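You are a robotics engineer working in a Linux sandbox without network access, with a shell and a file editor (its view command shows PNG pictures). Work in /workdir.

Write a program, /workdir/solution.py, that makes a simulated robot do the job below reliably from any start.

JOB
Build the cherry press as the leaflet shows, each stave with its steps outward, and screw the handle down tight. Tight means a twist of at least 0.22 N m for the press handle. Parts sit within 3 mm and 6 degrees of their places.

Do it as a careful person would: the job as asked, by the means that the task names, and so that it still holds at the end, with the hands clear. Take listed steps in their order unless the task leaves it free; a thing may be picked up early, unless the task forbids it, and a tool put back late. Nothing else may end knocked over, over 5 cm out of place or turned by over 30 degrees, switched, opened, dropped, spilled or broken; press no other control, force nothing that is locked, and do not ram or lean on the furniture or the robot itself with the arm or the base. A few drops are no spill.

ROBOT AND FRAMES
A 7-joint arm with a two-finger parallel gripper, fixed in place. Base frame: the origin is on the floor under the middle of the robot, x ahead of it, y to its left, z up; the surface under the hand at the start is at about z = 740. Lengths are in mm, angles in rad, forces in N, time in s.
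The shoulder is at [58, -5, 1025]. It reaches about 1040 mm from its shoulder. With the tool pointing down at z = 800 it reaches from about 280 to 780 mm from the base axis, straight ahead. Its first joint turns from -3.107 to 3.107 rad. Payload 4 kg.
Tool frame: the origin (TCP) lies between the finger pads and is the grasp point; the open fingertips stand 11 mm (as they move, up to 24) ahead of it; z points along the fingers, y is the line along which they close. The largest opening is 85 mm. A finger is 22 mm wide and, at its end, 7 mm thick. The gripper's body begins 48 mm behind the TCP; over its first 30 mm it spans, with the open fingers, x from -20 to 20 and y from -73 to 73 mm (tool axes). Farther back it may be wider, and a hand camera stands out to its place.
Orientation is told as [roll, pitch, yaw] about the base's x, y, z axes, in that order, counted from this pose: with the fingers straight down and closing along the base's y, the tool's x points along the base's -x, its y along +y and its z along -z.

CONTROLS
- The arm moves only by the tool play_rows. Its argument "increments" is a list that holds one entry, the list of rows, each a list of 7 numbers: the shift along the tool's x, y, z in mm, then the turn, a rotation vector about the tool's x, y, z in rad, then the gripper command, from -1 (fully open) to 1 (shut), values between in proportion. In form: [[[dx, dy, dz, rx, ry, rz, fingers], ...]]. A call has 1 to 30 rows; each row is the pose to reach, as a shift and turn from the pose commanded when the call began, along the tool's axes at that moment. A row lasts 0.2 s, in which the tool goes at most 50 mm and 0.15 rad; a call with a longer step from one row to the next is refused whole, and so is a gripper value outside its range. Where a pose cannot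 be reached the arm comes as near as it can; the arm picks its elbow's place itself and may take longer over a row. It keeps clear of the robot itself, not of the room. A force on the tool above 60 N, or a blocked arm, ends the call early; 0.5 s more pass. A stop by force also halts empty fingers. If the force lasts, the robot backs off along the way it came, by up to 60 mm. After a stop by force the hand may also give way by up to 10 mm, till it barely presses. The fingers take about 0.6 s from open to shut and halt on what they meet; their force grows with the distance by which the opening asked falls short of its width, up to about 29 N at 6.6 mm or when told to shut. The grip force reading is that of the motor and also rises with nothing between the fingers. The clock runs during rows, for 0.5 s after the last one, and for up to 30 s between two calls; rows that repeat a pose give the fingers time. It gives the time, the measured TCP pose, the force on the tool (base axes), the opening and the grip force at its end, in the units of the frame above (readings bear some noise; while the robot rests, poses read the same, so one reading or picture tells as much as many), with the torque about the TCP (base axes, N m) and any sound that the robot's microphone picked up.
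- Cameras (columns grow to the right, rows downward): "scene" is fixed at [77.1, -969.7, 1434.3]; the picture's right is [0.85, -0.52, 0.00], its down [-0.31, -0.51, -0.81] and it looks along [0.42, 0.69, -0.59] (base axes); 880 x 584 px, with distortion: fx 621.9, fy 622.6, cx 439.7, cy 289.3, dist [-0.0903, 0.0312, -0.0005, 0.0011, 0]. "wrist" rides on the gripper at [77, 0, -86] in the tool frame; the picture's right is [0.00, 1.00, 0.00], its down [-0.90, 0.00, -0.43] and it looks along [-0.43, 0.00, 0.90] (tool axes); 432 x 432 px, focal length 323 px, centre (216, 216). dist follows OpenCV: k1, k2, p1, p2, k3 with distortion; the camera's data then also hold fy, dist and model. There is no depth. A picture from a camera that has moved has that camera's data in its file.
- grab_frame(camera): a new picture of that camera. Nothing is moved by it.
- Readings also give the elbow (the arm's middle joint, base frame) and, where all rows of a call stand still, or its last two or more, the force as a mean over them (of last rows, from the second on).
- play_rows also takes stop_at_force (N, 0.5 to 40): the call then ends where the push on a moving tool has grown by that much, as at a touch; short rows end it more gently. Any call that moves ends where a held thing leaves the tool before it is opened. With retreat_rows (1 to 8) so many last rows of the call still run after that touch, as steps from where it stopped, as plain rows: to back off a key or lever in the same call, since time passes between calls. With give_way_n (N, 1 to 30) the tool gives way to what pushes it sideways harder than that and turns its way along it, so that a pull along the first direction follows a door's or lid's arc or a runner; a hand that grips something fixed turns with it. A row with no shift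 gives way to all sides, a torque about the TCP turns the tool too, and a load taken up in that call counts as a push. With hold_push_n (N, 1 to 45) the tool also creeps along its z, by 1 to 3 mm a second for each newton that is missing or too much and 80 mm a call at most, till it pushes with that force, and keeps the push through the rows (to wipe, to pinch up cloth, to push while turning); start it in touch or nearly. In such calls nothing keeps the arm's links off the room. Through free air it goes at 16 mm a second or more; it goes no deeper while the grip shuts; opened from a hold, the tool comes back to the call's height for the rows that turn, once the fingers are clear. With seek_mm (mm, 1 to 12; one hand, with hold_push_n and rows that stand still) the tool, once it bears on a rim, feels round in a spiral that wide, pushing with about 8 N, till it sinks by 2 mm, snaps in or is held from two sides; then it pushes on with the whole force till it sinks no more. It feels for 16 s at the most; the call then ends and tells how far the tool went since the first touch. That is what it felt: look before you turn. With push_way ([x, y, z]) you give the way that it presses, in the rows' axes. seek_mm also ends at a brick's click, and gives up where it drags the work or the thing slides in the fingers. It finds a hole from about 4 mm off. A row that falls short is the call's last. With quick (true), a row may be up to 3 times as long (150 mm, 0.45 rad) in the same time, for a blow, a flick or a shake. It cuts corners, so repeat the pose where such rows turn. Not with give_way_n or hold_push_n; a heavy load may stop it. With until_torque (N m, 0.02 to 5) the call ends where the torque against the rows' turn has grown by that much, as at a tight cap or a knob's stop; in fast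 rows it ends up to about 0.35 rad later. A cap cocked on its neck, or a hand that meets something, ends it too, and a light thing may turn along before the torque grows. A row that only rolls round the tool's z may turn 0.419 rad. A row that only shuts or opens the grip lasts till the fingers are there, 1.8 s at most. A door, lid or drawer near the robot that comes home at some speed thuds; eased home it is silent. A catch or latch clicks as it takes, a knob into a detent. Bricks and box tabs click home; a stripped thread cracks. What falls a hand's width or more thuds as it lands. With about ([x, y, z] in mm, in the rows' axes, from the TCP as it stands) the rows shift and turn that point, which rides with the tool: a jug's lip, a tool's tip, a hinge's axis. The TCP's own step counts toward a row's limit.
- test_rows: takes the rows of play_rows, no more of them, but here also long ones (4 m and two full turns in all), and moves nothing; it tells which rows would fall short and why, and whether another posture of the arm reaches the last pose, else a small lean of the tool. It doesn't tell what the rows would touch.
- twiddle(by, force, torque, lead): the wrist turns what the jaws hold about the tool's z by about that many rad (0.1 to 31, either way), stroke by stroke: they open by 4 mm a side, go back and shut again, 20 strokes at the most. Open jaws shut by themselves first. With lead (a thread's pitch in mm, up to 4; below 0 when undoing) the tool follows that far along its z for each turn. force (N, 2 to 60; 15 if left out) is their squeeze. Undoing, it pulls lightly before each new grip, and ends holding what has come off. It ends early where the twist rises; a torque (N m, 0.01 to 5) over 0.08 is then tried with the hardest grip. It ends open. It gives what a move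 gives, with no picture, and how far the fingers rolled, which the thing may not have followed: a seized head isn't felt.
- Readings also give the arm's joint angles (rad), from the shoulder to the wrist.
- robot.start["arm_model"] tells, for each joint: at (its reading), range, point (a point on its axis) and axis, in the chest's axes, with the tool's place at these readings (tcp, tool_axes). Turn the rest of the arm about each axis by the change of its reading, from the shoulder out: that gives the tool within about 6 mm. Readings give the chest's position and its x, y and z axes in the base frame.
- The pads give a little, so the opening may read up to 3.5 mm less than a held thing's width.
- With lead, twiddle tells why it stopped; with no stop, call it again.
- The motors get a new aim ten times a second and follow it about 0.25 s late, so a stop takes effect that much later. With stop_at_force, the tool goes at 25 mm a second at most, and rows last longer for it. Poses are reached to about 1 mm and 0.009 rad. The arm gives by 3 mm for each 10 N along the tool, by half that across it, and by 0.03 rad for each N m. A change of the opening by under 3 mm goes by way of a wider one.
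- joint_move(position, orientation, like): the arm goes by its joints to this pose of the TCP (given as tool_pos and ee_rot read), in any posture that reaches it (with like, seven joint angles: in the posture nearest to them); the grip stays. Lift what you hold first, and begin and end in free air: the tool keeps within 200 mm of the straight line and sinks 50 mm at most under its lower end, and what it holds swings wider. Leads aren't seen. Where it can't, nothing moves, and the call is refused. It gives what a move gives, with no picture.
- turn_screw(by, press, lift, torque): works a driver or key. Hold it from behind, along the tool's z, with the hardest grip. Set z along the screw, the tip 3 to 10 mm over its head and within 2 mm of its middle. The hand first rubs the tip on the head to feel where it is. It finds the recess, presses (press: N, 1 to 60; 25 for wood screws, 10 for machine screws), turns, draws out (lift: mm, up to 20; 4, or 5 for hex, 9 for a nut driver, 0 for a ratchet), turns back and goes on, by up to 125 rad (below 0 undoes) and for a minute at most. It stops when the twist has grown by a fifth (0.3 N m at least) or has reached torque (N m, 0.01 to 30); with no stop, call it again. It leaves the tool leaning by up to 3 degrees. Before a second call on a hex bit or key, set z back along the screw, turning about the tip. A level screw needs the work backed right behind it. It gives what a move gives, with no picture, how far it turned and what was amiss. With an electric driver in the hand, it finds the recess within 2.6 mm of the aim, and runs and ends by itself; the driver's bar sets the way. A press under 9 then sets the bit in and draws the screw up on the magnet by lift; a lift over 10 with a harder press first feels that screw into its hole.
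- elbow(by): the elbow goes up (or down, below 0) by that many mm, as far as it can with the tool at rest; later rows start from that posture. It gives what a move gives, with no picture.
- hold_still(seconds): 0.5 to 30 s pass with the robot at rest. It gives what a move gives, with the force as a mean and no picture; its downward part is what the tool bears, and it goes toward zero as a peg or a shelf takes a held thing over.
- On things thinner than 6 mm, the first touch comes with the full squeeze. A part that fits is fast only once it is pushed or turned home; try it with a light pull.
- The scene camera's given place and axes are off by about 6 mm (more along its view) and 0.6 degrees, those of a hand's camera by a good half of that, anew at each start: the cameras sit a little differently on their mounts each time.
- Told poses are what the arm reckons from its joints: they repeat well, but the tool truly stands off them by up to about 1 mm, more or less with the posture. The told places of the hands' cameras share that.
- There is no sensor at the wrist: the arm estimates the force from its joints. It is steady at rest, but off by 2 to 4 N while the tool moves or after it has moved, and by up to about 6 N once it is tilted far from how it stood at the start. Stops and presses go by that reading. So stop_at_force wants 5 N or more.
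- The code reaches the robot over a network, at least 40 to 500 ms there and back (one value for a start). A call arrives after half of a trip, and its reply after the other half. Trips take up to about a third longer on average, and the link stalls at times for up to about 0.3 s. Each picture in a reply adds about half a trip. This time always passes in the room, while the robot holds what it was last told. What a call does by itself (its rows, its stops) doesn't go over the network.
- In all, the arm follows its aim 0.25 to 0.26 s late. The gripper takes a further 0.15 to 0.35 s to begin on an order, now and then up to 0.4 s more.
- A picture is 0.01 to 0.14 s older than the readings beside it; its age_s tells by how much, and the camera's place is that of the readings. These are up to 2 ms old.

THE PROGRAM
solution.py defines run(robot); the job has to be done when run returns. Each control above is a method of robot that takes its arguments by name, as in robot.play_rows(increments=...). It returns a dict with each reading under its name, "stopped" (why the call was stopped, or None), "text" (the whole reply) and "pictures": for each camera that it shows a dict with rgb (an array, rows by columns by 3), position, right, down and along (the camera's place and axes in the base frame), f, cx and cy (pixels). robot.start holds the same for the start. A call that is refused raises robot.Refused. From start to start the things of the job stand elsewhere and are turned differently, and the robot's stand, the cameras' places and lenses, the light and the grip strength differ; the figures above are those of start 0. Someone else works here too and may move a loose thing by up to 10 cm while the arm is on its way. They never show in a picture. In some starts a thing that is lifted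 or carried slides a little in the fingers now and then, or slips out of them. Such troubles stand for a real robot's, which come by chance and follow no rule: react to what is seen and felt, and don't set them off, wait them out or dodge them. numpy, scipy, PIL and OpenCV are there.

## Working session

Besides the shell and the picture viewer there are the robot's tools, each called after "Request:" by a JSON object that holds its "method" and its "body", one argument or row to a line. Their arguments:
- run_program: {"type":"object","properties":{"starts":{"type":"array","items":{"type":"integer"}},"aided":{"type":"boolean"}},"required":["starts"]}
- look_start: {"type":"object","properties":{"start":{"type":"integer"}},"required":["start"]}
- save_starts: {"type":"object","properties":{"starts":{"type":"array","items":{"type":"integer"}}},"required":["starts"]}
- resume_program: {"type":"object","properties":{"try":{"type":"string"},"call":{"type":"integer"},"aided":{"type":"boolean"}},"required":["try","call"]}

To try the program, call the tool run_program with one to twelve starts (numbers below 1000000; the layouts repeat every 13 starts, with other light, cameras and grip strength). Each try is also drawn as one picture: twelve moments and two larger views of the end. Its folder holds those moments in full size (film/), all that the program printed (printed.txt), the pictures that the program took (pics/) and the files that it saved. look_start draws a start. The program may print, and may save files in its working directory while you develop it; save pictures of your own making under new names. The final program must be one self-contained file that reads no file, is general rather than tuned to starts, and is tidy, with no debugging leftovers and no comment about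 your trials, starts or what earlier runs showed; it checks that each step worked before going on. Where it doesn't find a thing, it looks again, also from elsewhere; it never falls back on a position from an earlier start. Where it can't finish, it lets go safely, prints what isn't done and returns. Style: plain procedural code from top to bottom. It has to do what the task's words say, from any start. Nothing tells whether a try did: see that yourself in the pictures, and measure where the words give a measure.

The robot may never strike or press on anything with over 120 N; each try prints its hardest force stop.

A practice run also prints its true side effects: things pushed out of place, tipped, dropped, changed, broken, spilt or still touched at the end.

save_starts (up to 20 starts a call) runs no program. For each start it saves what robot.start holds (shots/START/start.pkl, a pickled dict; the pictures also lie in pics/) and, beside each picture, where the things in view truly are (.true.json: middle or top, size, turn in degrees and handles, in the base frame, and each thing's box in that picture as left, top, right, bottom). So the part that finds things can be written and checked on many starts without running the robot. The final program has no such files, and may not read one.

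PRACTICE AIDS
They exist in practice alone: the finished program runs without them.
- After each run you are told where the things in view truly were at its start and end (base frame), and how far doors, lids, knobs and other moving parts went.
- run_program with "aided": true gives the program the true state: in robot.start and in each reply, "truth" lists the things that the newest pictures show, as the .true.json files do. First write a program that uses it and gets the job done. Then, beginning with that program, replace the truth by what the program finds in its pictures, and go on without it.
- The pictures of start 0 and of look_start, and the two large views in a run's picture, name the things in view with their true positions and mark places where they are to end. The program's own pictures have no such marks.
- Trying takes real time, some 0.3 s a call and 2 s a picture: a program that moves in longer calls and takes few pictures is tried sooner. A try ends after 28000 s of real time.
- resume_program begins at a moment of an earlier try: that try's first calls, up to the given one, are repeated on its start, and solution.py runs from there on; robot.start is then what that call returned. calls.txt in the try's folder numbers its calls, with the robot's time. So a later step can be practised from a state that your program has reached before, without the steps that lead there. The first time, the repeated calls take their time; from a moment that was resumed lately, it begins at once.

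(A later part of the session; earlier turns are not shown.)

```bash
cd /workdir && sed -n 1,60p solution.py; echo ......; n=$(grep -n "^def plan_for" solution.py | cut -d: -f1); sed -n "$((n+40)),\$p" solution.py
```

```text
"""Builds the cherry press as its leaflet shows and screws the handle down tight.

Every part is found by fitting a solid model of it to the edges in the hand camera's pictures.
Grasps and paths are searched for with a model of the arm and hand. A stave is picked up by its
width, stood in the rack, taken again by its top and pushed into the pan. Parts that lie badly are
first laid down at a better place. Poses are 4 x 4 matrices, lengths mm, angles rad.
"""
import functools
import itertools

import cv2
import numpy as np
from scipy import ndimage
from scipy.linalg import block_diag
from scipy.spatial import ConvexHull, cKDTree
from scipy.spatial.transform import Rotation

PI = np.pi
DEG = PI / 180
TABLE = 740.0

S = {}  # what is known of the robot and the table right now


# ---------------------------------------------------------------- poses

def shift(x=0.0, y=0.0, z=0.0):
    T = np.eye(4)
    T[:3, 3] = x, y, z
    return T


def turn(x=0.0, y=0.0, z=0.0):
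    """The pose that turns by this rotation vector."""
    T = np.eye(4)
    T[:3, :3] = cv2.Rodrigues(np.array([x, y, z], float))[0]
    return T


def frame(x, y, z, origin=(0, 0, 0)):
    T = np.eye(4)
    T[:3] = np.array([x, y, z, origin], float).T
    return T


def inverse(T):
    M = np.eye(4)
    M[:3, :3] = T[:3, :3].T
    M[:3, 3] = -T[:3, 3] @ T[:3, :3]
    return M


def apply(T, points):
    return np.asarray(points) @ T[:3, :3].T + T[:3, 3]


def length(v):
    return np.linalg.norm(v, axis=-1)


......


# ---------------------------------------------------------------- pushing a part that cannot be gripped

def pushed(item, point, way, far):
    """The poses that a part goes through on the table as a point of it is pushed along, 5 mm apart."""
    poses, middle = [item["pose"]], middle_of(item)
    for k in range(far // 5):
        arm = (point + 5 * k * way - middle) * (1, 1, 0)
        spin = np.cross(arm, 5 * way)[2] / ((0.55 * item["model"]["radius"]) ** 2 + arm @ arm)
        step = shift(*5 * way) @ about(point + 5 * k * way, turn(z=spin))
        poses.append(step @ poses[-1])
        middle = apply(step, middle)
    return [pose for pose in poses if difference(pose, poses[0])[1] < 62 * DEG]


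def push_start(point, way, far, cloud, own):
    """A pose of the shut hand, just behind a point of a part, from which it can push that far, and its cost."""
    floor = max(TABLE, own[:, 2].min(), own[np.argsort(length((own - point)[:, :2]))[:60], 2].min() - 6) - TABLE
    bearings = [heading(point - S["shoulder"])]
    if length((point - S["pan"]["pose"][:3, 3])[:2]) < 150:
        bearings += [heading(S["pan"]["pose"][:3, 3] - point), heading(way)]
    for lean, bearing, roll in itertools.product((0, 20, 32, 44, 52, 59), bearings, (0, None, PI / 2, -PI / 2)):
        spin = heading(way) - bearing if roll is None else roll
        attitude = turn(z=bearing) @ turn(y=-lean * DEG) @ turn(z=spin + PI)
        for back in (14, 20, 27, 36):
            T = shift(*point - back * way) @ attitude @ DOWN @ shift(z=-fingertip(0))
            T = shift(z=floor + 3.5 - hand_height(T, 0)) @ T
            if joints_for(T) is None or apply(T, (0, 0, fingertip(0)))[2] > TABLE + floor + 15:
                break
            if hand_gap(T, 0, own, 5) < 2.5:
                continue
            line = [shift(*way * step) @ T for step in np.arange(0, far + 10, 8)]
            if all(joints_for(P) is not None and hand_gap(P, 0, cloud, 5) > 1.5 for P in line):
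                entry = way_out(T, 0, np.vstack([cloud, own]), 1.5)
                if entry is not None:
                    return dict(tool=T, entry=entry, cost=(lean / 50) ** 2)
            break
    return None


def plan_push(item):
    """The push that leaves a part easiest to grip."""
    middle, own = middle_of(item), apply(item["pose"], skin_of(item["kind"]))
    cloud, firm = around(cloud_without(item), middle), around(cloud_without(*loose()), middle)
    options = []
    for angle, share in itertools.product(range(0, 360, 30), (0.12, 0.3, 0.5, 0.7, 0.88)):
        way, aside = turn(z=angle * DEG + heading(item["pose"][:, 2 if item["kind"] == "stave" else 0]))[:3, :2].T
        lane = own[np.abs(own @ aside - (own @ aside).min() - share * np.ptp(own @ aside)) < 8]
        point = lane[lane @ way < (lane @ way).min() + 2].mean(0)
        poses = pushed(item, point, way, 100)
        gaps = np.array([[gap_to(item["model"], pose, points, 20) for points in (firm, cloud)] for pose in poses])
        jammed = np.logical_or.accumulate(gaps < np.minimum(gaps[0], 0) - 2.5)
        for count in {min(len(poses) - 1, most) for most in (4, 8, 14, 20)}:
            place = apply(poses[count], item["model"]["middle"])
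            if not jammed[count, 0] and inside_table(place) > min(45, inside_table(middle)):
                cost = 3 * jammed[count, 1] - gaps[count, 1] / 15 + count / 15
                cost += ((length((place - S["shoulder"])[:2]) - 560) / 150) ** 2
                cost += max(0, 160 - length((place - S["pan"]["pose"][:3, 3])[:2])) / 10
                options.append((cost, point, way, 5 * count, poses[count]))
    best, checks = dict(cost=99), 0
    for cost, point, way, far, pose in sorted(options, key=lambda option: option[0]):
        start = cost < best["cost"] and checks < 60 and push_start(point, way, far, cloud, own)
        if start:
            checks += 1
            later = thing(item["kind"], pose)
            cost += start["cost"] + DEAD_END / (1 + len(usable(later, grasps_of(later), cloud, 8))) - DEAD_END / 9
            if cost < best["cost"]:
                best = dict(start, cost=cost, way=way, far=far, pose=pose)
    return best if "way" in best else None


def nudge(item):
    """Pushes a part along whatever it lies on, with the shut fingers."""
    push = plan_push(item) if lowest(item["model"], item["pose"]) < 70 else None
    if push is None:
        return
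    T = push["tool"]
    back_out(0)
    if travel(shift(*push["entry"]) @ T):
        if creep([(shift(*8 * unit(push["entry"])) @ T, 5), (T, 3)], 8):
            if creep([(shift(*(push["far"] + 5) * push["way"]) @ T, 5)], 10):
                item["pose"] = push["pose"]
            glide(shift(*-4 * push["way"]) @ S["aim"], 0.3)
        glide(shift(*(push["entry"] + (0, 0, 45)) / 2) @ S["aim"], 0.4)


# ---------------------------------------------------------------- handling parts

# Heights over its place at which a part is checked on its way down; a hoop would tilt in the fingers unfelt.
STOPS = {"wide hoop": [37, 0.5], "narrow hoop": [20, 0.5], "handle": [-1.5]}


def creep(corners, force):
    """Moves slowly through (pose, mm a row) corners, or till the push has grown by that force."""
    poses = [S["aim"]]
    for T, step in corners:
        gap, angle = difference(poses[-1], T)
        poses += between(poses[-1], T, int(max(gap / step, angle / 0.05)) + 1)
    return play(poses[1:], stop_at_force=force)


def refit(item, view, firmness):
    """A copy of a thing, fitted to one more view."""
    others = things_without(item) + ([S["held"]] if S["held"] and S["held"] is not item else [])
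    fresh = thing(item["kind"], item["pose"])
    fit([fresh], [view], (7, 4, 2.5, 2), firmness, others)
    return judge(fresh, [view], others)


def squared_up(hold):
    """The nearest hold that has the gripped faces flat on both pads."""
    across = (hold @ S["way"]["axes"])[:3, 1]
    if S["way"]["flat"]:
        hold = about((0, 0, 15), turn(*np.cross(across * np.sign(across[1]), [0, 1, 0]))) @ hold
    return shift(y=-(hold @ S["way"]["axes"])[1, 3]) @ hold


def still_held():
    if S["held"] and S["opening"] < max(1.5, 0.45 * S["way"]["width"]):
        print(f"The {S['held']['kind']} slipped out of the fingers.")
        S["held"] = None
    return S["held"] is not None


def fit_hold(view, moves, slide, swing, twist=0.004):
    """The best fit of the held part from guesses that move it in the fingers, in axes with z downhill on the pads.

    It may slide downhill, swing on the pads and twist between them by so much.
    """
    item, view, tool, fits = S["held"], view | {"in shadow": True}, view["pose"], []
    pads = shift(z=fingertip(S["opening"]) - 6) @ turn(y=np.arctan2(-tool[2, 0], -tool[2, 2]))
    aside = 0.5 + slide * min(1, length(tool[2, :3] - S["first up"]) + 3 * twist)
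    twist = twist if S["way"]["flat"] else max(twist, swing)
    for move in moves:
        item["pose"] = tool @ pads @ move @ inverse(pads) @ S["as gripped"]
        pivot = (tool @ pads)[:3, 3] - middle_of(item)
        firmness = leeway((aside, 0.3 + 10 * twist, slide), (twist, swing, twist), tool @ pads, pivot)
        fits.append(refit(item, view, firmness))
    return max(fits, key=lambda each: each["merit"])


def check_hold():
    """Finds how the held part sits in the fingers. Gives the view, or None if the part is gone.

    One picture tells little about depth, so a slide or a swing counts only where it fits clearly better.
    """
    if not still_held():
        return None
    item, view = S["held"], snapshot()
    slides = [shift(z=far) for far in (4, 10, 17, 25, -5)] + [shift(x=6), shift(x=-6)]
    swings = [shift(z=far) @ turn(y=angle) for far in (0, 7) for angle in (0, 0.12, -0.12, 0.3, -0.3)]
    twists = [shift(z=far) @ turn(*angle * axis) for far in (4, 16) for angle in (0.25, -0.25) for axis in np.eye(3)]
    best = firm = fit_hold(view, [np.eye(4)], 0.5, 0.008)
    for moves, freedom, tried_below, margin in ((slides[:1], (6, 0.008), 1, 0.025), (swings[:1], (0.7, 0.2), 1, 0.05),
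                                                (slides[1:], (6, 0.008), 0.7, 0.08), (swings[1:], (3, 0.2), 0.6, 0.15),
                                                (twists, (6, 0.3, 0.3), 0.5, 0.15)):
        if best["edges"] < tried_below:
            other = fit_hold(view, moves, *freedom)
            if (other["edges"] > max(0.45, best["edges"] + margin)
                    and other["merit"] > max(20, best["merit"] + 220 * margin)):
                best = other
    item.update(best, unsure=best["edges"] < 0.4 and support(best, [view], S["things"])[1] > 60)
    S["in hand"] = inverse(view["pose"]) @ best["pose"]
    if best is not firm:
        S["as gripped"] = S["in hand"]
    return view


def pick(item, grasp):
    """Takes up a part, unless it is no longer where it was. Tells whether it is held."""
    T, way, width = grasp["tool"], grasp["entry"]["way"], grasp["way"]["width"]
    back_out(grasp["entry"]["opening"])
    if not travel(shift(*way) @ T):
        item.setdefault("missed", []).append(T)
        return False
    fresh = refit(item, snapshot(), leeway((2, 2, 0.05), (1e-3, 1e-3, 0.03)))
    offset = middle_of(fresh) - middle_of(item)
    if fresh["edges"] < 0.42 or length(offset) > 4:
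        return False
    T = shift(*offset) @ T
    if creep([(shift(*8 * unit(way)) @ T, 5), (T, 3)], 8):
        set_fingers(0)
        if width - 4.5 < S["opening"] < width + 2.5 and S["opening"] > 1.5:
            forget(item)
            S.update({"held": item, "way": grasp["way"], "first up": T[2, :3], "found again": []})
            S["in hand"] = S["as gripped"] = squared_up(inverse(S["tool"]) @ T @ grasp["hold"])
            play(paced([T] + [shift(*step) @ T for step in grasp["lift"]], 0.3))
            return check_hold() is not None
        set_fingers(max(grasp["entry"]["opening"], S["opening"] + 6))
    item.setdefault("missed", []).append(T)
    glide(shift(*way) @ T, 0.5)
    return False


def plan_delivery(goals):
    """The best of some goals for the part as it is held now, and the hand's way out from there."""
    cloud, here = cloud_without(), posture_now()
    costs = [delivery_cost(S["way"], S["in hand"], target, here) for target in goals]
    options = [(cost + target.get("later", 3), cost, target) for cost, target in zip(costs, goals) if cost is not None]
    best = 99, None, None
    for outlook, cost, target in sorted(options, key=lambda option: option[0]):
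        leave = outlook < best[0] and check_delivery(S["held"]["kind"], S["way"], S["in hand"], target, cloud)
        if leave and cost + leave["cost"] < best[0]:
            best = cost + leave["cost"], target, leave
    return best[1:]


def let_go(leave):
    item = S["held"]
    play([S["tool"]])
    item["pose"] = S["tool"] @ S["in hand"]
    set_fingers(leave["opening"])
    S["things"].append(item)
    S["held"] = None
    glide(shift(*leave["way"]) @ S["aim"], 0.4)


def sight_goal(target, view):
    """A goal's pose as this view shows it, which makes up for the arm's own error; None if its fixture has moved."""
    fixture = target["fixture"]
    if fixture is None:
        return target["pose"]
    seen = refit(fixture, view, leeway((0.8, 0.8, 1.5), (0.003, 0.003, 0.01)))
    pose = seen["pose"] @ target["seat"]
    if seen["edges"] < (0.55 if fixture is S["pan"] else 0.7) or length((pose - target["pose"])[:2, 3]) > 3:
        return None if support(fixture, [view], S["things"])[1] > 80 else target["pose"]
    return pose


def hover_over(target):
    """Brings the held part over a goal, looking at both before going in close. Gives the goal's pose as seen there."""
    hold = S["in hand"]
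    T = shift(z=target["drop"] + 25) @ target["pose"] @ inverse(hold)
    outside = free_air(T, cloud_without())
    if outside is None or not travel(outside):
        return None
    for stop in [T] if outside is T else [outside, T]:
        view = (stop is outside or glide(T, 0.45)) and check_hold()
        gap, angle = difference(inverse(hold), inverse(S["in hand"]))
        if not view or gap > 4 or angle > 3 * DEG or S["held"]["unsure"] and target["fixture"]:
            return None
        pose = sight_goal(target, view)
        if pose is None and relocate(target["fixture"]):
            return None
    return target["pose"] if pose is None else pose


def let_down(pose, drop):
    """Lets the held part down into a pose. Tells whether it is seen to be there."""
    item = S["held"]
    if not item["unsure"]:
        glide(shift(z=drop + 6) @ pose @ inverse(S["in hand"]), 0.4)
    for height in STOPS.get(item["kind"], [-5]) if drop else [-25 if item["unsure"] else -4]:
        T = pose @ inverse(S["in hand"])
        corners = [(shift(z=drop - 5) @ T, 2.5), (shift(z=height + 8) @ T, 5)] if drop > max(0, height + 19) else []
        creep(corners + [(shift(z=height) @ T, 2.5)], 9)
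        if check_hold() is None:
            return False
        above = (apply(item["pose"], item["model"]["hull"]) - apply(pose, item["model"]["hull"]))[:, 2].max()
        if above > max(height, 0) + {"handle": 2.5, "stave": 6.5}.get(item["kind"], 4) and (drop or not item["unsure"]):
            return False
        drop = height
    return True


def deliver(goals):
    """Brings the held part to the best of some goals, still holding it. Gives that goal and the way out, or None."""
    offsets = [(0, 0), (0, 0), (2, 0), (-2, 0), (0, 1.5), (0, -1.5)]  # along the camera's sight and across it
    for _ in range(9):
        if not offsets or not still_held():
            break
        goals = [dict(target, pose=target["fixture"]["pose"] @ target["seat"]) if target["fixture"] else target
                 for target in goals if not (target["fixture"] and S["held"]["unsure"])]
        target, leave = plan_delivery(goals)
        if target is None:
            break
        before = S["aim"]
        pose = hover_over(target)
        if pose is not None:
            above, offset = S["tool"][2, 3], turn(z=heading(S["tool"][:, 1]) - PI / 2)[:3, :2] @ offsets.pop(0)
            if let_down(shift(*offset) @ pose, target["drop"]):
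                return target, leave
            glide(shift(z=max(5, above - S["tool"][2, 3])) @ S["tool"], 0.3)
            if target["fixture"] and len(offsets) == 5 and still_held():
                relocate(target["fixture"])
        if S["aim"] is before or pose is not None and not target["fixture"]:
            goals = [other for other in goals if other is not target]
    return None, None


# ---------------------------------------------------------------- screwing the handle down

def twist_now():
    return S["reply"]["moment"][2] - np.median(S["idle twists"])


def turn_handle(handle):
    """One stroke with the gripped handle. Tells whether the twist has risen to tight."""
    axis, angle = S["pan"]["pose"][:3, 3], np.clip(joints_now()[5] + 2, 1.2, 4.5)
    step = 0.13 if handle["pose"][2, 3] > TABLE + HANDLE_FOOT + 3 else 0.07
    angles = np.linspace(0, angle, int(angle / step) + 2)[1:]
    free = play([shift(z=-a * LEAD) @ about(axis, turn(z=-a)) @ S["aim"] for a in angles], until_torque=0.5)
    for _ in range(0 if free and twist_now() < 0.4 else 16):
        play([about(axis, turn(z=-0.035)) @ S["aim"]] * 3)
        if twist_now() > TWIST:
            return True
    return False


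def handle_grip(handle):
    """The tool pose that holds the handle on the spindle by its hub, with the wrist turned back."""
    T = shift(*S["pan"]["pose"][:2, 3], handle["pose"][2, 3] + 33) @ turn(z=heading(handle["pose"][:, 0])) @ DOWN
    q = joints_for(T, 0.02)
    return T if q is not None and q[5] > -0.16 else T @ turn(z=PI)


def sight_handle(handle):
    """Brings the open hand over the handle on the spindle, and finds its turn and height. Tells whether it is there."""
    T = shift(z=34) @ handle_grip(handle)
    if difference(T, S["aim"])[0] < 10:
        angle = (-rotation_vector(inverse(S["aim"]) @ T)[2] + 1) % (2 * PI) - 1
        play([S["aim"] @ turn(z=-a) for a in np.linspace(0, angle, int(abs(angle) / 0.36) + 2)])
    elif not (back_out(52) and travel(T)):
        return False
    S["idle twists"].append(S["reply"]["moment"][2])
    view, firmness = snapshot(), leeway((0.5, 0.5, 3), (1e-3, 1e-3, 0.2))
    seen = refit(handle, view, firmness)
    if seen["edges"] < GOOD["handle"]:
        guesses = [handle["pose"] @ turn(z=angle * DEG) for angle in range(0, 180, 9)]
        seen = best_fit("handle", guesses, [view], things_without(handle), firmness)
    handle.update(seen, seat=inverse(S["pan"]["pose"]) @ seen["pose"])
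    return seen["edges"] > 0.45


def screw_down(handle):
    """Turns the handle on the spindle by half turns till it is seen to be down and felt to be tight."""
    S["idle twists"], felt = [S["reply"]["moment"][2]], False
    for _ in range(22):
        if S["held"]:
            felt = turn_handle(handle)
            let_go(dict(opening=52, way=(0, 0, 34)))
        if not sight_handle(handle):
            handle.pop("seat", None)
            return False
        if felt and handle["pose"][2, 3] < TABLE + HANDLE_FOOT + 2.5:
            return True
        T = handle_grip(handle)
        if creep([(shift(z=26) @ T, 5), (T, 5)], 10):
            set_fingers(0)
            forget(handle)
            S.update({"held": handle, "in hand": inverse(T) @ handle["pose"]})
        else:
            glide(shift(z=34) @ T, 0.5)
    if S["held"]:
        let_go(dict(opening=52, way=(0, 0, 34)))
    return False


# ---------------------------------------------------------------- the job

STEPS = ["stave"] * 8 + ["wide hoop", "narrow hoop", "plunger", "block", "block", "collar", "handle"]


def choose(kind):
    """The loose part of a kind that is best taken next: one already on its way, else a high one that can be gripped."""
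    def rank(item):
        cloud = around(cloud_without(item), middle_of(item))
        free = any(check_grasp(item, grasp, cloud) and grasp["entry"]["cost"] < 2.5 for grasp in grasps_of(item))
        return (30 * item.get("failures", 0) - 100 * item.get("moved", False) - 45 * free - middle_of(item)[2]
                + 200 * max(0, 0.65 - item["edges"]))
    return min(loose(kind), key=rank, default=None)


def put_down():
    """Lowers whatever is held till it rests on something, and lets go of it."""
    if S["held"]:
        creep([(shift(z=TABLE - S["tool"][2, 3]) @ S["aim"], 5)], 8)
        let_go(dict(opening=S["opening"] + 12, way=(0, 0, 45)))


def set_aside():
    """Stands the held part in the rack or lays it on the table. Gives that goal and the way out, or None."""
    item, cloud = S["held"], cloud_without()
    item["pose"] = S["tool"] @ S["in hand"]
    onward = rack_goals(cloud) if item["kind"] == "stave" else press_goals(item["kind"])
    goals = table_goals(item, cloud, onward)
    attitude = frame(*item["pose"][:3, :3].T)
    places = [apply(target["pose"], item["model"]["middle"]) for target in goals[::12]]
    anyhow = [goal(laid(item["kind"], attitude, place, yaw * DEG, lift), 0, rule_for_table, None)
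              for place in places for yaw in range(0, 360, 45) for lift in (0, 8)]
    for choice in (onward if item["kind"] == "stave" else [], goals, anyhow):
        target, leave = deliver(choice)
        if target:
            return target, leave
    put_down()
    return None, None


def advance(item):
    """Makes one move with a loose part: into the press if that can be done."""
    plan, on_spindle = plan_for(item), length((middle_of(item) - S["pan"]["pose"][:3, 3])[:2]) < 4
    item["failures"] = item.get("failures", 0) + 1
    if item["kind"] == "handle" and on_spindle:
        S["tight"] = screw_down(item)
        return
    if plan is None or len(item.get("missed", [])) >= 3:
        item["missed"] = []
        nudge(item)
        return
    target, leave = deliver(plan["goals"]) if pick(item, plan["grasp"]) else (None, None)
    if target is None and S["held"]:
        target, leave = set_aside()
    if target is None:
        if all(item is not other for other in S["things"]):
            recover(item["kind"], apply(S["tool"] @ S["in hand"], item["model"]["middle"]))
    elif item["kind"] == "handle" and target["fixture"]:
        S["tight"] = screw_down(item)
    else:
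        let_go(leave)
        item.update(moved=True, sure=target["fixture"] is S["rack"])
        if target["fixture"]:
            item["pose"] = target["fixture"]["pose"] @ target["seat"]
        if target["fixture"] is S["pan"]:
            seen = refit(item, snapshot(), leeway((2, 2, 2), (0.05, 0.05, 0.05)))
            claim_seat(item, seen)


def build_in(kind):
    """Gets one part of a kind into the press. Tells whether that worked."""
    surveys, count = [0.17, 0.08, 0.25], len(built())
    for _ in range(22):
        item = choose(kind)
        if item is None or item.get("failures", 0) > 10:
            if not surveys:
                break
            take_stock(surveys.pop(0))
            if not loose(kind):
                recover(kind, middle_of(S["rack"]))
        elif not (item.pop("sure", False) or inspect(item)):
            recover(kind, middle_of(item))
        elif "seat" not in item:
            advance(item)
        if len(built()) > count:
            return True
    return False


def steps_left():
    steps = list(STEPS)
    for item in built():
        steps.remove(item["kind"])
    return steps


def build_press():
    """Follows the leaflet. The staves are checked again before the hoops close them in, and the whole at the end."""
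    for _ in range(2 * len(STEPS)):
        if not steps_left() or not build_in(steps_left()[0]):
            break
        if steps_left()[:1] == ["wide hoop"]:
            check_press()
    check_press()


def run(robot):
    begin(robot)
    try:
        if any(take_stock(offset) for offset in (0, 0.17, 0.08)):
            build_press()
    except robot.Refused as refusal:
        print("The robot refused a move:", refusal)
        put_down()
    back_out(max(48, S["opening"]))
    if steps_left():
        print("Not done: these parts are not in place:", ", ".join(steps_left()))
    elif not S["tight"]:
        print("Not done: the handle is on the spindle, but not tight.")
    else:
        print("The press is built and its handle is tight.")
```

Request:
{"method": "run_program", "body": {
  "starts": [156,157,158,159,160,161,162,163,164,165,166,167]
}}

```text
start 156: the program ran to its end; ended at 1783 s after 947 calls; force stops 0; side effects: none; picture: runs/023_start156/film.png
truly, at the start (base frame, mm): cherry press pan middle [592.0, -177.0, 844.0], turned 87.0 degrees; oak stave middle [455.0, 108.0, 747.0], turned 154.0 degrees; oak stave middle [771.0, -98.0, 749.0], turned 105.0 degrees; oak stave middle [783.0, 83.0, 749.0], turned 43.0 degrees; oak stave middle [485.0, 33.0, 749.0], turned 13.0 degrees; oak stave middle [466.0, 166.0, 763.0], turned -16.0 degrees; oak stave middle [665.0, 247.0, 749.0], turned -113.0 degrees; oak stave middle [830.0, 86.0, 757.0], turned -59.0 degrees; oak stave middle [423.0, -117.0, 749.0], turned -92.0 degrees; wide hoop middle [433.0, -476.0, 748.0], turned 70.0 degrees; narrow hoop middle [645.0, -380.0, 748.0], turned -90.0 degrees; pressing plunger middle [724.0, -582.0, 790.0], turned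 -76.0 degrees; spacer block middle [387.0, 132.0, 748.0], turned 178.0 degrees; spacer block middle [492.0, 317.0, 748.0], turned -156.0 degrees; thrust collar middle [411.0, -259.0, 746.0], turned -64.0 degrees; press handle middle [553.0, -671.0, 756.0], turned 128.0 degrees
truly, at the end (base frame, mm): cherry press pan middle [592.0, -177.0, 844.0], turned 87.0 degrees; oak stave middle [621.0, -137.0, 844.0], turned -48.0 degrees; oak stave middle [582.0, -119.0, 844.0], turned -3.0 degrees; oak stave middle [575.0, -232.0, 845.0], turned 177.0 degrees; oak stave middle [536.0, -213.0, 844.0], turned 132.0 degrees; oak stave middle [522.0, -172.0, 845.0], turned 87.0 degrees; oak stave middle [616.0, -217.0, 844.0], turned -138.0 degrees; oak stave middle [635.0, -179.0, 845.0], turned -94.0 degrees; oak stave middle [540.0, -133.0, 844.0], turned 42.0 degrees; wide hoop middle [578.0, -174.0, 830.0], turned 87.0 degrees; narrow hoop middle [578.0, -175.0, 875.0], turned -93.0 degrees; pressing plunger middle [578.0, -176.0, 840.0], turned -144.0 degrees; spacer block middle [578.0, -175.0, 898.0], turned 87.0 degrees; spacer block middle [577.0, -175.0, 914.0], turned 177.0 degrees; thrust collar middle [578.0, -175.0, 928.0], turned -45.0 degrees; press handle middle [578.0, -176.0, 950.0], turned -160.0 degrees
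The block slipped out of the fingers.
The press is built and its handle is tight.

start 157: the program ran to its end; ended at 1764 s after 923 calls; force stops 0; side effects: none; picture: runs/023_start157/film.png
truly, at the start (base frame, mm): cherry press pan middle [689.0, 55.0, 844.0], turned -89.0 degrees; oak stave middle [908.0, 347.0, 749.0], turned -24.0 degrees; oak stave middle [581.0, 319.0, 759.0], turned 160.0 degrees; oak stave middle [685.0, 459.0, 749.0], turned -104.0 degrees; oak stave middle [717.0, 190.0, 749.0], turned -92.0 degrees; oak stave middle [738.0, 495.0, 749.0], turned -109.0 degrees; oak stave middle [578.0, 260.0, 749.0], turned -13.0 degrees; oak stave middle [468.0, 262.0, 749.0], turned -165.0 degrees; oak stave middle [649.0, 223.0, 767.0], turned 171.0 degrees; wide hoop middle [568.0, -169.0, 748.0], turned 2.0 degrees; narrow hoop middle [765.0, -152.0, 748.0], turned -96.0 degrees; pressing plunger middle [701.0, -338.0, 790.0], turned 111.0 degrees; spacer block middle [512.0, 143.0, 748.0], turned -152.0 degrees; spacer block middle [549.0, 445.0, 748.0], turned 69.0 degrees; thrust collar middle [501.0, -38.0, 746.0], turned -72.0 degrees; press handle middle [574.0, -483.0, 756.0], turned -29.0 degrees
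truly, at the end (base frame, mm): cherry press pan middle [689.0, 55.0, 844.0], turned -89.0 degrees; oak stave middle [662.0, 95.0, 844.0], turned 46.0 degrees; oak stave middle [701.0, 113.0, 844.0], turned 1.0 degrees; oak stave middle [760.0, 57.0, 845.0], turned -89.0 degrees; oak stave middle [742.0, 97.0, 844.0], turned -43.0 degrees; oak stave middle [745.0, 16.0, 844.0], turned -134.0 degrees; oak stave middle [704.0, -2.0, 844.0], turned -178.0 degrees; oak stave middle [664.0, 14.0, 844.0], turned 136.0 degrees; oak stave middle [646.0, 54.0, 845.0], turned 91.0 degrees; wide hoop middle [702.0, 55.0, 830.0], turned 91.0 degrees; narrow hoop middle [704.0, 56.0, 875.0], turned -89.0 degrees; pressing plunger middle [703.0, 55.0, 840.0], turned 146.0 degrees; spacer block middle [704.0, 55.0, 914.0], turned -179.0 degrees; spacer block middle [704.0, 55.0, 898.0], turned 91.0 degrees; thrust collar middle [703.0, 56.0, 928.0], turned -47.0 degrees; press handle middle [703.0, 56.0, 950.0], turned 24.0 degrees
The press is built and its handle is tight.

start 158: the program ran to its end; ended at 1900 s after 1028 calls; force stops 0; side effects: none; picture: runs/023_start158/film.png
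truly, at the start (base frame, mm): cherry press pan middle [466.0, 366.0, 844.0], turned -41.0 degrees; oak stave middle [44.0, 483.0, 749.0], turned -71.0 degrees; oak stave middle [578.0, 523.0, 749.0], turned 79.0 degrees; oak stave middle [314.0, 794.0, 749.0], turned 102.0 degrees; oak stave middle [472.0, 591.0, 749.0], turned -30.0 degrees; oak stave middle [121.0, 497.0, 760.0], turned -36.0 degrees; oak stave middle [59.0, 677.0, 749.0], turned 36.0 degrees; oak stave middle [176.0, 349.0, 749.0], turned -70.0 degrees; oak stave middle [472.0, 512.0, 749.0], turned 77.0 degrees; wide hoop middle [542.0, 127.0, 748.0], turned -30.0 degrees; narrow hoop middle [657.0, 264.0, 748.0], turned -46.0 degrees; pressing plunger middle [848.0, 186.0, 790.0], turned -123.0 degrees; spacer block middle [234.0, 447.0, 748.0], turned -38.0 degrees; spacer block middle [125.0, 449.0, 748.0], turned 146.0 degrees; thrust collar middle [326.0, 261.0, 746.0], turned -29.0 degrees; press handle middle [733.0, -17.0, 756.0], turned 97.0 degrees
truly, at the end (base frame, mm): cherry press pan middle [466.0, 366.0, 844.0], turned -41.0 degrees; oak stave middle [438.0, 334.0, 845.0], turned 139.0 degrees; oak stave middle [432.0, 414.0, 844.0], turned 49.0 degrees; oak stave middle [532.0, 380.0, 844.0], turned -86.0 degrees; oak stave middle [479.0, 320.0, 844.0], turned -176.0 degrees; oak stave middle [512.0, 419.0, 845.0], turned -42.0 degrees; oak stave middle [518.0, 339.0, 844.0], turned -131.0 degrees; oak stave middle [472.0, 433.0, 844.0], turned 4.0 degrees; oak stave middle [418.0, 373.0, 844.0], turned 93.0 degrees; wide hoop middle [475.0, 376.0, 830.0], turned -41.0 degrees; narrow hoop middle [475.0, 376.0, 875.0], turned -42.0 degrees; pressing plunger middle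 [475.0, 377.0, 840.0], turned -82.0 degrees; spacer block middle [475.0, 377.0, 898.0], turned -42.0 degrees; spacer block middle [475.0, 376.0, 914.0], turned 49.0 degrees; thrust collar middle [475.0, 376.0, 928.0], turned -64.0 degrees; press handle middle [475.0, 376.0, 950.0], turned 105.0 degrees
The press is built and its handle is tight.

start 159: the program ran to its end; ended at 1675 s after 889 calls; force stops 0; side effects: none; picture: runs/023_start159/film.png
truly, at the start (base frame, mm): cherry press pan middle [520.0, 238.0, 844.0], turned -45.0 degrees; oak stave middle [126.0, 344.0, 749.0], turned -108.0 degrees; oak stave middle [618.0, 371.0, 749.0], turned -25.0 degrees; oak stave middle [226.0, 603.0, 749.0], turned -148.0 degrees; oak stave middle [584.0, 484.0, 755.0], turned -147.0 degrees; oak stave middle [283.0, 617.0, 757.0], turned 77.0 degrees; oak stave middle [405.0, 139.0, 749.0], turned -20.0 degrees; oak stave middle [578.0, 444.0, 749.0], turned 150.0 degrees; oak stave middle [576.0, 60.0, 749.0], turned -16.0 degrees; wide hoop middle [663.0, -76.0, 748.0], turned 127.0 degrees; narrow hoop middle [745.0, 135.0, 748.0], turned -126.0 degrees; pressing plunger middle [847.0, 19.0, 790.0], turned 86.0 degrees; spacer block middle [260.0, 259.0, 748.0], turned 11.0 degrees; spacer block middle [144.0, 430.0, 748.0], turned 60.0 degrees; thrust collar middle [370.0, 145.0, 746.0], turned 118.0 degrees; press handle middle [812.0, -188.0, 756.0], turned 120.0 degrees
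truly, at the end (base frame, mm): cherry press pan middle [520.0, 238.0, 844.0], turned -45.0 degrees; oak stave middle [474.0, 248.0, 844.0], turned 90.0 degrees; oak stave middle [491.0, 288.0, 845.0], turned 45.0 degrees; oak stave middle [490.0, 207.0, 845.0], turned 135.0 degrees; oak stave middle [570.0, 289.0, 845.0], turned -45.0 degrees; oak stave middle [588.0, 247.0, 844.0], turned -90.0 degrees; oak stave middle [531.0, 191.0, 844.0], turned -180.0 degrees; oak stave middle [571.0, 207.0, 844.0], turned -135.0 degrees; wide hoop middle [531.0, 247.0, 830.0], turned 135.0 degrees; narrow hoop middle [530.0, 248.0, 875.0], turned -45.0 degrees; pressing plunger middle [531.0, 247.0, 840.0], turned 135.0 degrees; spacer block middle [531.0, 248.0, 898.0], turned -45.0 degrees; spacer block middle [531.0, 248.0, 914.0], turned 45.0 degrees; thrust collar middle [531.0, 248.0, 928.0], turned 139.0 degrees; press handle middle [530.0, 248.0, 950.0], turned 96.0 degrees; stave holder middle [355.0, 434.0, 749.0], turned -47.0 degrees
The press is built and its handle is tight.

start 160: the program ran to its end; ended at 1494 s after 846 calls; force stops 0; side effects: none; picture: runs/023_start160/film.png
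truly, at the start (base frame, mm): cherry press pan middle [492.0, -40.0, 844.0], turned -90.0 degrees; oak stave middle [616.0, 411.0, 749.0], turned 91.0 degrees; oak stave middle [401.0, 40.0, 749.0], turned -4.0 degrees; oak stave middle [750.0, 157.0, 749.0], turned 5.0 degrees; oak stave middle [668.0, 262.0, 757.0], turned -42.0 degrees; oak stave middle [537.0, 342.0, 759.0], turned 165.0 degrees; oak stave middle [699.0, 183.0, 747.0], turned -169.0 degrees; oak stave middle [323.0, 225.0, 749.0], turned -93.0 degrees; oak stave middle [711.0, -36.0, 749.0], turned -44.0 degrees; wide hoop middle [368.0, -309.0, 748.0], turned -6.0 degrees; narrow hoop middle [569.0, -323.0, 748.0], turned -80.0 degrees; pressing plunger middle [556.0, -559.0, 790.0], turned 53.0 degrees; spacer block middle [321.0, 53.0, 748.0], turned -164.0 degrees; spacer block middle [329.0, 308.0, 748.0], turned 65.0 degrees; thrust collar middle [298.0, -73.0, 746.0], turned 80.0 degrees; press handle middle [412.0, -573.0, 756.0], turned -136.0 degrees
truly, at the end (base frame, mm): cherry press pan middle [492.0, -40.0, 844.0], turned -90.0 degrees; oak stave middle [449.0, -40.0, 845.0], turned 90.0 degrees; oak stave middle [466.0, 0.0, 844.0], turned 45.0 degrees; oak stave middle [546.0, 1.0, 844.0], turned -45.0 degrees; oak stave middle [563.0, -39.0, 845.0], turned -90.0 degrees; oak stave middle [506.0, -96.0, 845.0], turned 180.0 degrees; oak stave middle [546.0, -80.0, 844.0], turned -135.0 degrees; oak stave middle [506.0, 18.0, 844.0], turned 0.0 degrees; oak stave middle [467.0, -80.0, 844.0], turned 135.0 degrees; wide hoop middle [506.0, -39.0, 830.0], turned 90.0 degrees; narrow hoop middle [506.0, -39.0, 875.0], turned -90.0 degrees; pressing plunger middle [506.0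, -39.0, 840.0], turned 137.0 degrees; spacer block middle [506.0, -40.0, 914.0], turned -180.0 degrees; spacer block middle [506.0, -40.0, 898.0], turned 90.0 degrees; thrust collar middle [506.0, -40.0, 928.0], turned 77.0 degrees; press handle middle [506.0, -40.0, 950.0], turned -129.0 degrees
The press is built and its handle is tight.

start 161: the program ran to its end; ended at 1517 s after 828 calls; force stops 0; side effects: none; picture: runs/023_start161/film.png
truly, at the start (base frame, mm): cherry press pan middle [381.0, -388.0, 844.0], turned -135.0 degrees; oak stave middle [370.0, -271.0, 749.0], turned -58.0 degrees; oak stave middle [644.0, -350.0, 758.0], turned -149.0 degrees; oak stave middle [503.0, -302.0, 761.0], turned 138.0 degrees; oak stave middle [742.0, -330.0, 749.0], turned -80.0 degrees; oak stave middle [411.0, -83.0, 749.0], turned 107.0 degrees; oak stave middle [757.0, -218.0, 749.0], turned 111.0 degrees; oak stave middle [575.0, -450.0, 749.0], turned -114.0 degrees; oak stave middle [258.0, -281.0, 749.0], turned 118.0 degrees; wide hoop middle [145.0, -446.0, 748.0], turned -25.0 degrees; narrow hoop middle [272.0, -589.0, 748.0], turned -137.0 degrees; pressing plunger middle [124.0, -766.0, 790.0], turned -71.0 degrees; spacer block middle [436.0, -153.0, 748.0], turned -132.0 degrees; spacer block middle [581.0, -24.0, 748.0], turned 22.0 degrees; thrust collar middle [368.0, -195.0, 746.0], turned -53.0 degrees; press handle middle [-4.0, -577.0, 756.0], turned 39.0 degrees
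truly, at the end (base frame, mm): cherry press pan middle [381.0, -388.0, 844.0], turned -135.0 degrees; oak stave middle [390.0, -456.0, 844.0], turned 179.0 degrees; oak stave middle [430.0, -439.0, 845.0], turned -136.0 degrees; oak stave middle [350.0, -358.0, 845.0], turned 45.0 degrees; oak stave middle [391.0, -342.0, 844.0], turned 0.0 degrees; oak stave middle [432.0, -358.0, 844.0], turned -45.0 degrees; oak stave middle [350.0, -438.0, 845.0], turned 135.0 degrees; oak stave middle [333.0, -397.0, 844.0], turned 89.0 degrees; wide hoop middle [391.0, -399.0, 830.0], turned 45.0 degrees; narrow hoop middle [390.0, -399.0, 875.0], turned -136.0 degrees; pressing plunger middle [390.0, -399.0, 840.0], turned -32.0 degrees; spacer block middle [391.0, -398.0, 898.0], turned -135.0 degrees; spacer block middle [391.0, -399.0, 914.0], turned -45.0 degrees; thrust collar middle [391.0, -398.0, 928.0], turned -70.0 degrees; press handle middle [390.0, -398.0, 950.0], turned 37.0 degrees; stave holder middle [594.0, -212.0, 749.0], turned -135.0 degrees
The press is built and its handle is tight.

start 162: the program ran to its end; ended at 1782 s after 1036 calls; force stops 0; side effects: none; picture: runs/023_start162/film.png
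truly, at the start (base frame, mm): cherry press pan middle [450.0, 379.0, 844.0], turned -45.0 degrees; oak stave middle [437.0, 545.0, 749.0], turned -32.0 degrees; oak stave middle [311.0, 782.0, 749.0], turned 110.0 degrees; oak stave middle [130.0, 711.0, 749.0], turned -43.0 degrees; oak stave middle [325.0, 451.0, 749.0], turned -45.0 degrees; oak stave middle [605.0, 569.0, 749.0], turned 13.0 degrees; oak stave middle [201.0, 401.0, 749.0], turned -92.0 degrees; oak stave middle [206.0, 478.0, 749.0], turned -157.0 degrees; oak stave middle [601.0, 441.0, 752.0], turned -42.0 degrees; wide hoop middle [505.0, 176.0, 748.0], turned -138.0 degrees; narrow hoop middle [739.0, 244.0, 748.0], turned 140.0 degrees; pressing plunger middle [725.0, -78.0, 790.0], turned -123.0 degrees; spacer block middle [323.0, 292.0, 748.0], turned 145.0 degrees; spacer block middle [92.0, 550.0, 748.0], turned -149.0 degrees; thrust collar middle [100.0, 436.0, 746.0], turned 0.0 degrees; press handle middle [622.0, 40.0, 756.0], turned -121.0 degrees
truly, at the end (base frame, mm): cherry press pan middle [450.0, 379.0, 844.0], turned -45.0 degrees; oak stave middle [500.0, 349.0, 844.0], turned -135.0 degrees; oak stave middle [459.0, 332.0, 844.0], turned 180.0 degrees; oak stave middle [403.0, 390.0, 844.0], turned 90.0 degrees; oak stave middle [500.0, 430.0, 845.0], turned -45.0 degrees; oak stave middle [517.0, 389.0, 844.0], turned -90.0 degrees; oak stave middle [419.0, 430.0, 844.0], turned 45.0 degrees; oak stave middle [460.0, 446.0, 844.0], turned 0.0 degrees; oak stave middle [420.0, 348.0, 845.0], turned 135.0 degrees; wide hoop middle [459.0, 389.0, 830.0], turned -45.0 degrees; narrow hoop middle [460.0, 390.0, 875.0], turned 135.0 degrees; pressing plunger middle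 [460.0, 390.0, 840.0], turned -55.0 degrees; spacer block middle [460.0, 389.0, 898.0], turned 135.0 degrees; spacer block middle [460.0, 389.0, 914.0], turned -135.0 degrees; thrust collar middle [460.0, 389.0, 928.0], turned -49.0 degrees; press handle middle [459.0, 389.0, 950.0], turned -111.0 degrees
The stave slipped out of the fingers.
The stave slipped out of the fingers.
The press is built and its handle is tight.

start 163: the program ran to its end; ended at 1704 s after 830 calls; force stops 0; side effects: none; picture: runs/023_start163/film.png
truly, at the start (base frame, mm): cherry press pan middle [561.0, 282.0, 844.0], turned -138.0 degrees; oak stave middle [366.0, 107.0, 749.0], turned 29.0 degrees; oak stave middle [530.0, 443.0, 747.0], turned 152.0 degrees; oak stave middle [297.0, 267.0, 749.0], turned -91.0 degrees; oak stave middle [146.0, 322.0, 749.0], turned 102.0 degrees; oak stave middle [451.0, 535.0, 747.0], turned -138.0 degrees; oak stave middle [169.0, 517.0, 749.0], turned 45.0 degrees; oak stave middle [575.0, 438.0, 747.0], turned -38.0 degrees; oak stave middle [217.0, 238.0, 749.0], turned 49.0 degrees; wide hoop middle [541.0, 13.0, 748.0], turned -45.0 degrees; narrow hoop middle [707.0, 123.0, 748.0], turned 62.0 degrees; pressing plunger middle [880.0, -20.0, 790.0], turned -166.0 degrees; spacer block middle [407.0, 206.0, 748.0], turned -49.0 degrees; spacer block middle [242.0, 390.0, 748.0], turned -48.0 degrees; thrust collar middle [410.0, 109.0, 746.0], turned 12.0 degrees; press handle middle [805.0, -85.0, 756.0], turned 130.0 degrees
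truly, at the end (base frame, mm): cherry press pan middle [561.0, 282.0, 844.0], turned -138.0 degrees; oak stave middle [513.0, 275.0, 844.0], turned 87.0 degrees; oak stave middle [626.0, 269.0, 844.0], turned -93.0 degrees; oak stave middle [608.0, 229.0, 845.0], turned -138.0 degrees; oak stave middle [573.0, 329.0, 844.0], turned -3.0 degrees; oak stave middle [527.0, 234.0, 844.0], turned 132.0 degrees; oak stave middle [566.0, 215.0, 844.0], turned 177.0 degrees; oak stave middle [613.0, 309.0, 844.0], turned -48.0 degrees; wide hoop middle [569.0, 272.0, 830.0], turned -138.0 degrees; narrow hoop middle [569.0, 272.0, 875.0], turned 42.0 degrees; pressing plunger middle [570.0, 272.0, 840.0], turned -148.0 degrees; spacer block middle [570.0, 272.0, 898.0], turned -138.0 degrees; spacer block middle [570.0, 271.0, 914.0], turned -48.0 degrees; thrust collar middle [570.0, 271.0, 928.0], turned 16.0 degrees; press handle middle [570.0, 271.0, 950.0], turned 125.0 degrees; cherry press leaflet middle [875.0, 291.0, 873.0], turned -40.0 degrees
The press is built and its handle is tight.

start 164: the program ran to its end; ended at 1558 s after 898 calls; force stops 0; side effects: none; picture: runs/023_start164/film.png
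truly, at the start (base frame, mm): cherry press pan middle [535.0, 380.0, 844.0], turned -34.0 degrees; oak stave middle [196.0, 370.0, 749.0], turned 104.0 degrees; oak stave middle [271.0, 286.0, 749.0], turned 66.0 degrees; oak stave middle [431.0, 250.0, 749.0], turned 97.0 degrees; oak stave middle [476.0, 200.0, 749.0], turned -65.0 degrees; oak stave middle [217.0, 487.0, 749.0], turned 49.0 degrees; oak stave middle [433.0, 709.0, 749.0], turned 169.0 degrees; oak stave middle [345.0, 256.0, 749.0], turned 150.0 degrees; oak stave middle [163.0, 627.0, 749.0], turned 95.0 degrees; wide hoop middle [781.0, -33.0, 748.0], turned 30.0 degrees; narrow hoop middle [725.0, 239.0, 748.0], turned -41.0 degrees; pressing plunger middle [962.0, 73.0, 790.0], turned 43.0 degrees; spacer block middle [318.0, 334.0, 748.0], turned 104.0 degrees; spacer block middle [135.0, 444.0, 748.0], turned 76.0 degrees; thrust collar middle [572.0, 121.0, 746.0], turned 32.0 degrees; press handle middle [546.0, 180.0, 756.0], turned 46.0 degrees
truly, at the end (base frame, mm): cherry press pan middle [535.0, 380.0, 844.0], turned -34.0 degrees; oak stave middle [576.0, 439.0, 845.0], turned -34.0 degrees; oak stave middle [599.0, 403.0, 844.0], turned -79.0 degrees; oak stave middle [488.0, 381.0, 844.0], turned 101.0 degrees; oak stave middle [512.0, 345.0, 845.0], turned 146.0 degrees; oak stave middle [496.0, 425.0, 844.0], turned 56.0 degrees; oak stave middle [554.0, 336.0, 844.0], turned -169.0 degrees; oak stave middle [533.0, 449.0, 844.0], turned 10.0 degrees; oak stave middle [590.0, 360.0, 844.0], turned -124.0 degrees; wide hoop middle [544.0, 393.0, 830.0], turned -34.0 degrees; narrow hoop middle [543.0, 392.0, 875.0], turned -34.0 degrees; pressing plunger middle [543.0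, 393.0, 840.0], turned 29.0 degrees; spacer block middle [543.0, 393.0, 898.0], turned 145.0 degrees; spacer block middle [544.0, 393.0, 914.0], turned 56.0 degrees; thrust collar middle [543.0, 391.0, 928.0], turned 143.0 degrees; press handle middle [543.0, 392.0, 950.0], turned 80.0 degrees
The press is built and its handle is tight.

start 165: the program ran to its end; ended at 1939 s after 990 calls; force stops 0; side effects: none; picture: runs/023_start165/film.png
truly, at the start (base frame, mm): cherry press pan middle [379.0, 450.0, 844.0], turned -45.0 degrees; oak stave middle [-7.0, 567.0, 749.0], turned 27.0 degrees; oak stave middle [270.0, 509.0, 749.0], turned 128.0 degrees; oak stave middle [155.0, 556.0, 749.0], turned 61.0 degrees; oak stave middle [265.0, 817.0, 749.0], turned 3.0 degrees; oak stave middle [81.0, 452.0, 749.0], turned 10.0 degrees; oak stave middle [493.0, 617.0, 749.0], turned 31.0 degrees; oak stave middle [416.0, 763.0, 749.0], turned -109.0 degrees; oak stave middle [176.0, 491.0, 749.0], turned -131.0 degrees; wide hoop middle [434.0, 197.0, 748.0], turned 13.0 degrees; narrow hoop middle [592.0, 368.0, 748.0], turned 47.0 degrees; pressing plunger middle [734.0, 232.0, 790.0], turned -29.0 degrees; spacer block middle [266.0, 327.0, 748.0], turned 158.0 degrees; spacer block middle [17.0, 700.0, 748.0], turned 58.0 degrees; thrust collar middle [193.0, 396.0, 746.0], turned -113.0 degrees; press handle middle [666.0, 99.0, 756.0], turned -47.0 degrees
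truly, at the end (base frame, mm): cherry press pan middle [379.0, 450.0, 844.0], turned -45.0 degrees; oak stave middle [446.0, 460.0, 844.0], turned -90.0 degrees; oak stave middle [430.0, 500.0, 845.0], turned -45.0 degrees; oak stave middle [430.0, 420.0, 844.0], turned -135.0 degrees; oak stave middle [349.0, 420.0, 845.0], turned 135.0 degrees; oak stave middle [349.0, 500.0, 845.0], turned 45.0 degrees; oak stave middle [389.0, 403.0, 844.0], turned 180.0 degrees; oak stave middle [389.0, 516.0, 844.0], turned 0.0 degrees; oak stave middle [332.0, 460.0, 844.0], turned 90.0 degrees; wide hoop middle [390.0, 460.0, 830.0], turned -45.0 degrees; narrow hoop middle [390.0, 460.0, 875.0], turned 135.0 degrees; pressing plunger middle [389.0, 461.0, 840.0], turned 26.0 degrees; spacer block middle [389.0, 461.0, 898.0], turned 135.0 degrees; spacer block middle [390.0, 460.0, 914.0], turned 45.0 degrees; thrust collar middle [389.0, 460.0, 928.0], turned -131.0 degrees; press handle middle [389.0, 460.0, 950.0], turned -50.0 degrees
The narrow hoop slipped out of the fingers.
The press is built and its handle is tight.

start 166: the program ran to its end; ended at 1904 s after 1062 calls; force stops 0; side effects: none; picture: runs/023_start166/film.png
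truly, at the start (base frame, mm): cherry press pan middle [628.0, -110.0, 844.0], turned -49.0 degrees; oak stave middle [932.0, 115.0, 749.0], turned 36.0 degrees; oak stave middle [902.0, -88.0, 749.0], turned 125.0 degrees; oak stave middle [741.0, -224.0, 749.0], turned 133.0 degrees; oak stave middle [942.0, 197.0, 749.0], turned 25.0 degrees; oak stave middle [566.0, 181.0, 749.0], turned -139.0 degrees; oak stave middle [510.0, 129.0, 749.0], turned 15.0 degrees; oak stave middle [639.0, 136.0, 749.0], turned 135.0 degrees; oak stave middle [435.0, -8.0, 749.0], turned 81.0 degrees; wide hoop middle [316.0, -210.0, 748.0], turned 51.0 degrees; narrow hoop middle [503.0, -315.0, 748.0], turned -68.0 degrees; pressing plunger middle [412.0, -479.0, 790.0], turned 147.0 degrees; spacer block middle [589.0, 60.0, 748.0], turned 23.0 degrees; spacer block middle [703.0, 232.0, 748.0], turned 11.0 degrees; thrust collar middle [776.0, 277.0, 746.0], turned -145.0 degrees; press handle middle [158.0, -418.0, 756.0], turned -12.0 degrees
truly, at the end (base frame, mm): cherry press pan middle [628.0, -110.0, 844.0], turned -49.0 degrees; oak stave middle [643.0, -44.0, 844.0], turned -4.0 degrees; oak stave middle [696.0, -105.0, 844.0], turned -93.0 degrees; oak stave middle [601.0, -58.0, 844.0], turned 42.0 degrees; oak stave middle [635.0, -158.0, 844.0], turned 176.0 degrees; oak stave middle [682.0, -63.0, 845.0], turned -48.0 degrees; oak stave middle [582.0, -97.0, 844.0], turned 86.0 degrees; oak stave middle [677.0, -144.0, 844.0], turned -139.0 degrees; oak stave middle [596.0, -138.0, 845.0], turned 132.0 degrees; wide hoop middle [639.0, -101.0, 830.0], turned 132.0 degrees; narrow hoop middle [639.0, -101.0, 875.0], turned -49.0 degrees; pressing plunger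 middle [639.0, -102.0, 840.0], turned -168.0 degrees; spacer block middle [639.0, -101.0, 914.0], turned 41.0 degrees; spacer block middle [640.0, -102.0, 898.0], turned -49.0 degrees; thrust collar middle [639.0, -102.0, 928.0], turned -166.0 degrees; press handle middle [639.0, -101.0, 950.0], turned 33.0 degrees
The press is built and its handle is tight.

start 167: the program ran to its end; ended at 1579 s after 889 calls; force stops 0; side effects: none; picture: runs/023_start167/film.png
truly, at the start (base frame, mm): cherry press pan middle [486.0, 265.0, 844.0], turned -44.0 degrees; oak stave middle [555.0, 431.0, 749.0], turned -100.0 degrees; oak stave middle [443.0, 409.0, 749.0], turned 113.0 degrees; oak stave middle [160.0, 455.0, 749.0], turned -148.0 degrees; oak stave middle [153.0, 545.0, 754.0], turned -5.0 degrees; oak stave middle [510.0, 501.0, 757.0], turned -84.0 degrees; oak stave middle [487.0, 667.0, 749.0], turned 79.0 degrees; oak stave middle [345.0, 306.0, 749.0], turned 135.0 degrees; oak stave middle [620.0, 387.0, 749.0], turned -87.0 degrees; wide hoop middle [596.0, 73.0, 748.0], turned -50.0 degrees; narrow hoop middle [731.0, 167.0, 748.0], turned 135.0 degrees; pressing plunger middle [827.0, -43.0, 790.0], turned -140.0 degrees; spacer block middle [206.0, 323.0, 748.0], turned 138.0 degrees; spacer block middle [102.0, 413.0, 748.0], turned -78.0 degrees; thrust collar middle [415.0, 104.0, 746.0], turned 79.0 degrees; press handle middle [722.0, -137.0, 756.0], turned 122.0 degrees
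truly, at the end (base frame, mm): cherry press pan middle [486.0, 265.0, 844.0], turned -44.0 degrees; oak stave middle [454.0, 315.0, 844.0], turned 46.0 degrees; oak stave middle [536.0, 236.0, 845.0], turned -134.0 degrees; oak stave middle [496.0, 218.0, 844.0], turned -179.0 degrees; oak stave middle [534.0, 316.0, 845.0], turned -44.0 degrees; oak stave middle [456.0, 234.0, 845.0], turned 136.0 degrees; oak stave middle [494.0, 332.0, 844.0], turned 1.0 degrees; oak stave middle [552.0, 276.0, 844.0], turned -89.0 degrees; oak stave middle [439.0, 275.0, 844.0], turned 91.0 degrees; wide hoop middle [496.0, 276.0, 830.0], turned -44.0 degrees; narrow hoop middle [494.0, 276.0, 875.0], turned 136.0 degrees; pressing plunger middle [495.0, 276.0, 840.0], turned -67.0 degrees; spacer block middle [496.0, 276.0, 914.0], turned 46.0 degrees; spacer block middle [495.0, 276.0, 898.0], turned -44.0 degrees; thrust collar middle [495.0, 276.0, 928.0], turned 96.0 degrees; press handle middle [496.0, 275.0, 950.0], turned 131.0 degrees
The press is built and its handle is tight.
```

```bash
cd /workdir && cp solution.py /tmp/solution_final_023.py && ls runs/023_start159 runs/023_start159/film && ls runs/023_start159/pics | tail -14 && tail -32 runs/023_start159/calls.txt | cut -c1-260; ls runs/023_start163/pics | tail -8
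```

```text
runs/023_start159:
calls.txt
film
film.png
pics
printed.txt
solution.py

runs/023_start159/film:
00_0s.png
01_45s.png
02_108s.png
03_190s.png
04_269s.png
05_416s.png
06_572s.png
07_824s.png
08_965s.png
09_1191s.png
10_1390s.png
11_1675s.png
912_wrist.json
912_wrist.png
921_wrist.json
921_wrist.png
931_wrist.json
931_wrist.png
942_wrist.json
942_wrist.png
945_wrist.json
945_wrist.png
948_wrist.json
948_wrist.png
950_wrist.json
950_wrist.png
855 1612.8 s play_rows
856 1614.3 s play_rows
857 1618.2 s play_rows
858 1618.4 s grab_frame
859 1620.9 s play_rows
860 1622.9 s play_rows
861 1629.6 s play_rows
862 1633.3 s play_rows
863 1634.2 s play_rows
864 1635.8 s play_rows
865 1637.3 s play_rows
866 1641.1 s play_rows
867 1641.3 s grab_frame
868 1644.5 s play_rows
869 1646.3 s play_rows
870 1650.6 s play_rows
871 1652.0 s play_rows
872 1653.3 s play_rows
873 1654.6 s play_rows
874 1655.5 s play_rows
875 1657.0 s play_rows
876 1658.5 s play_rows
877 1659.6 s play_rows
878 1659.9 s grab_frame
879 1662.1 s play_rows
880 1664.1 s play_rows
881 1664.3 s grab_frame
882 1668.8 s joint_move
883 1670.7 s joint_move
884 1671.0 s grab_frame
885 1674.7 s joint_move
886 1674.9 s grab_frame
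879_wrist.json
879_wrist.png
882_wrist.json
882_wrist.png
884_wrist.json
884_wrist.png
889_wrist.json
889_wrist.png
```

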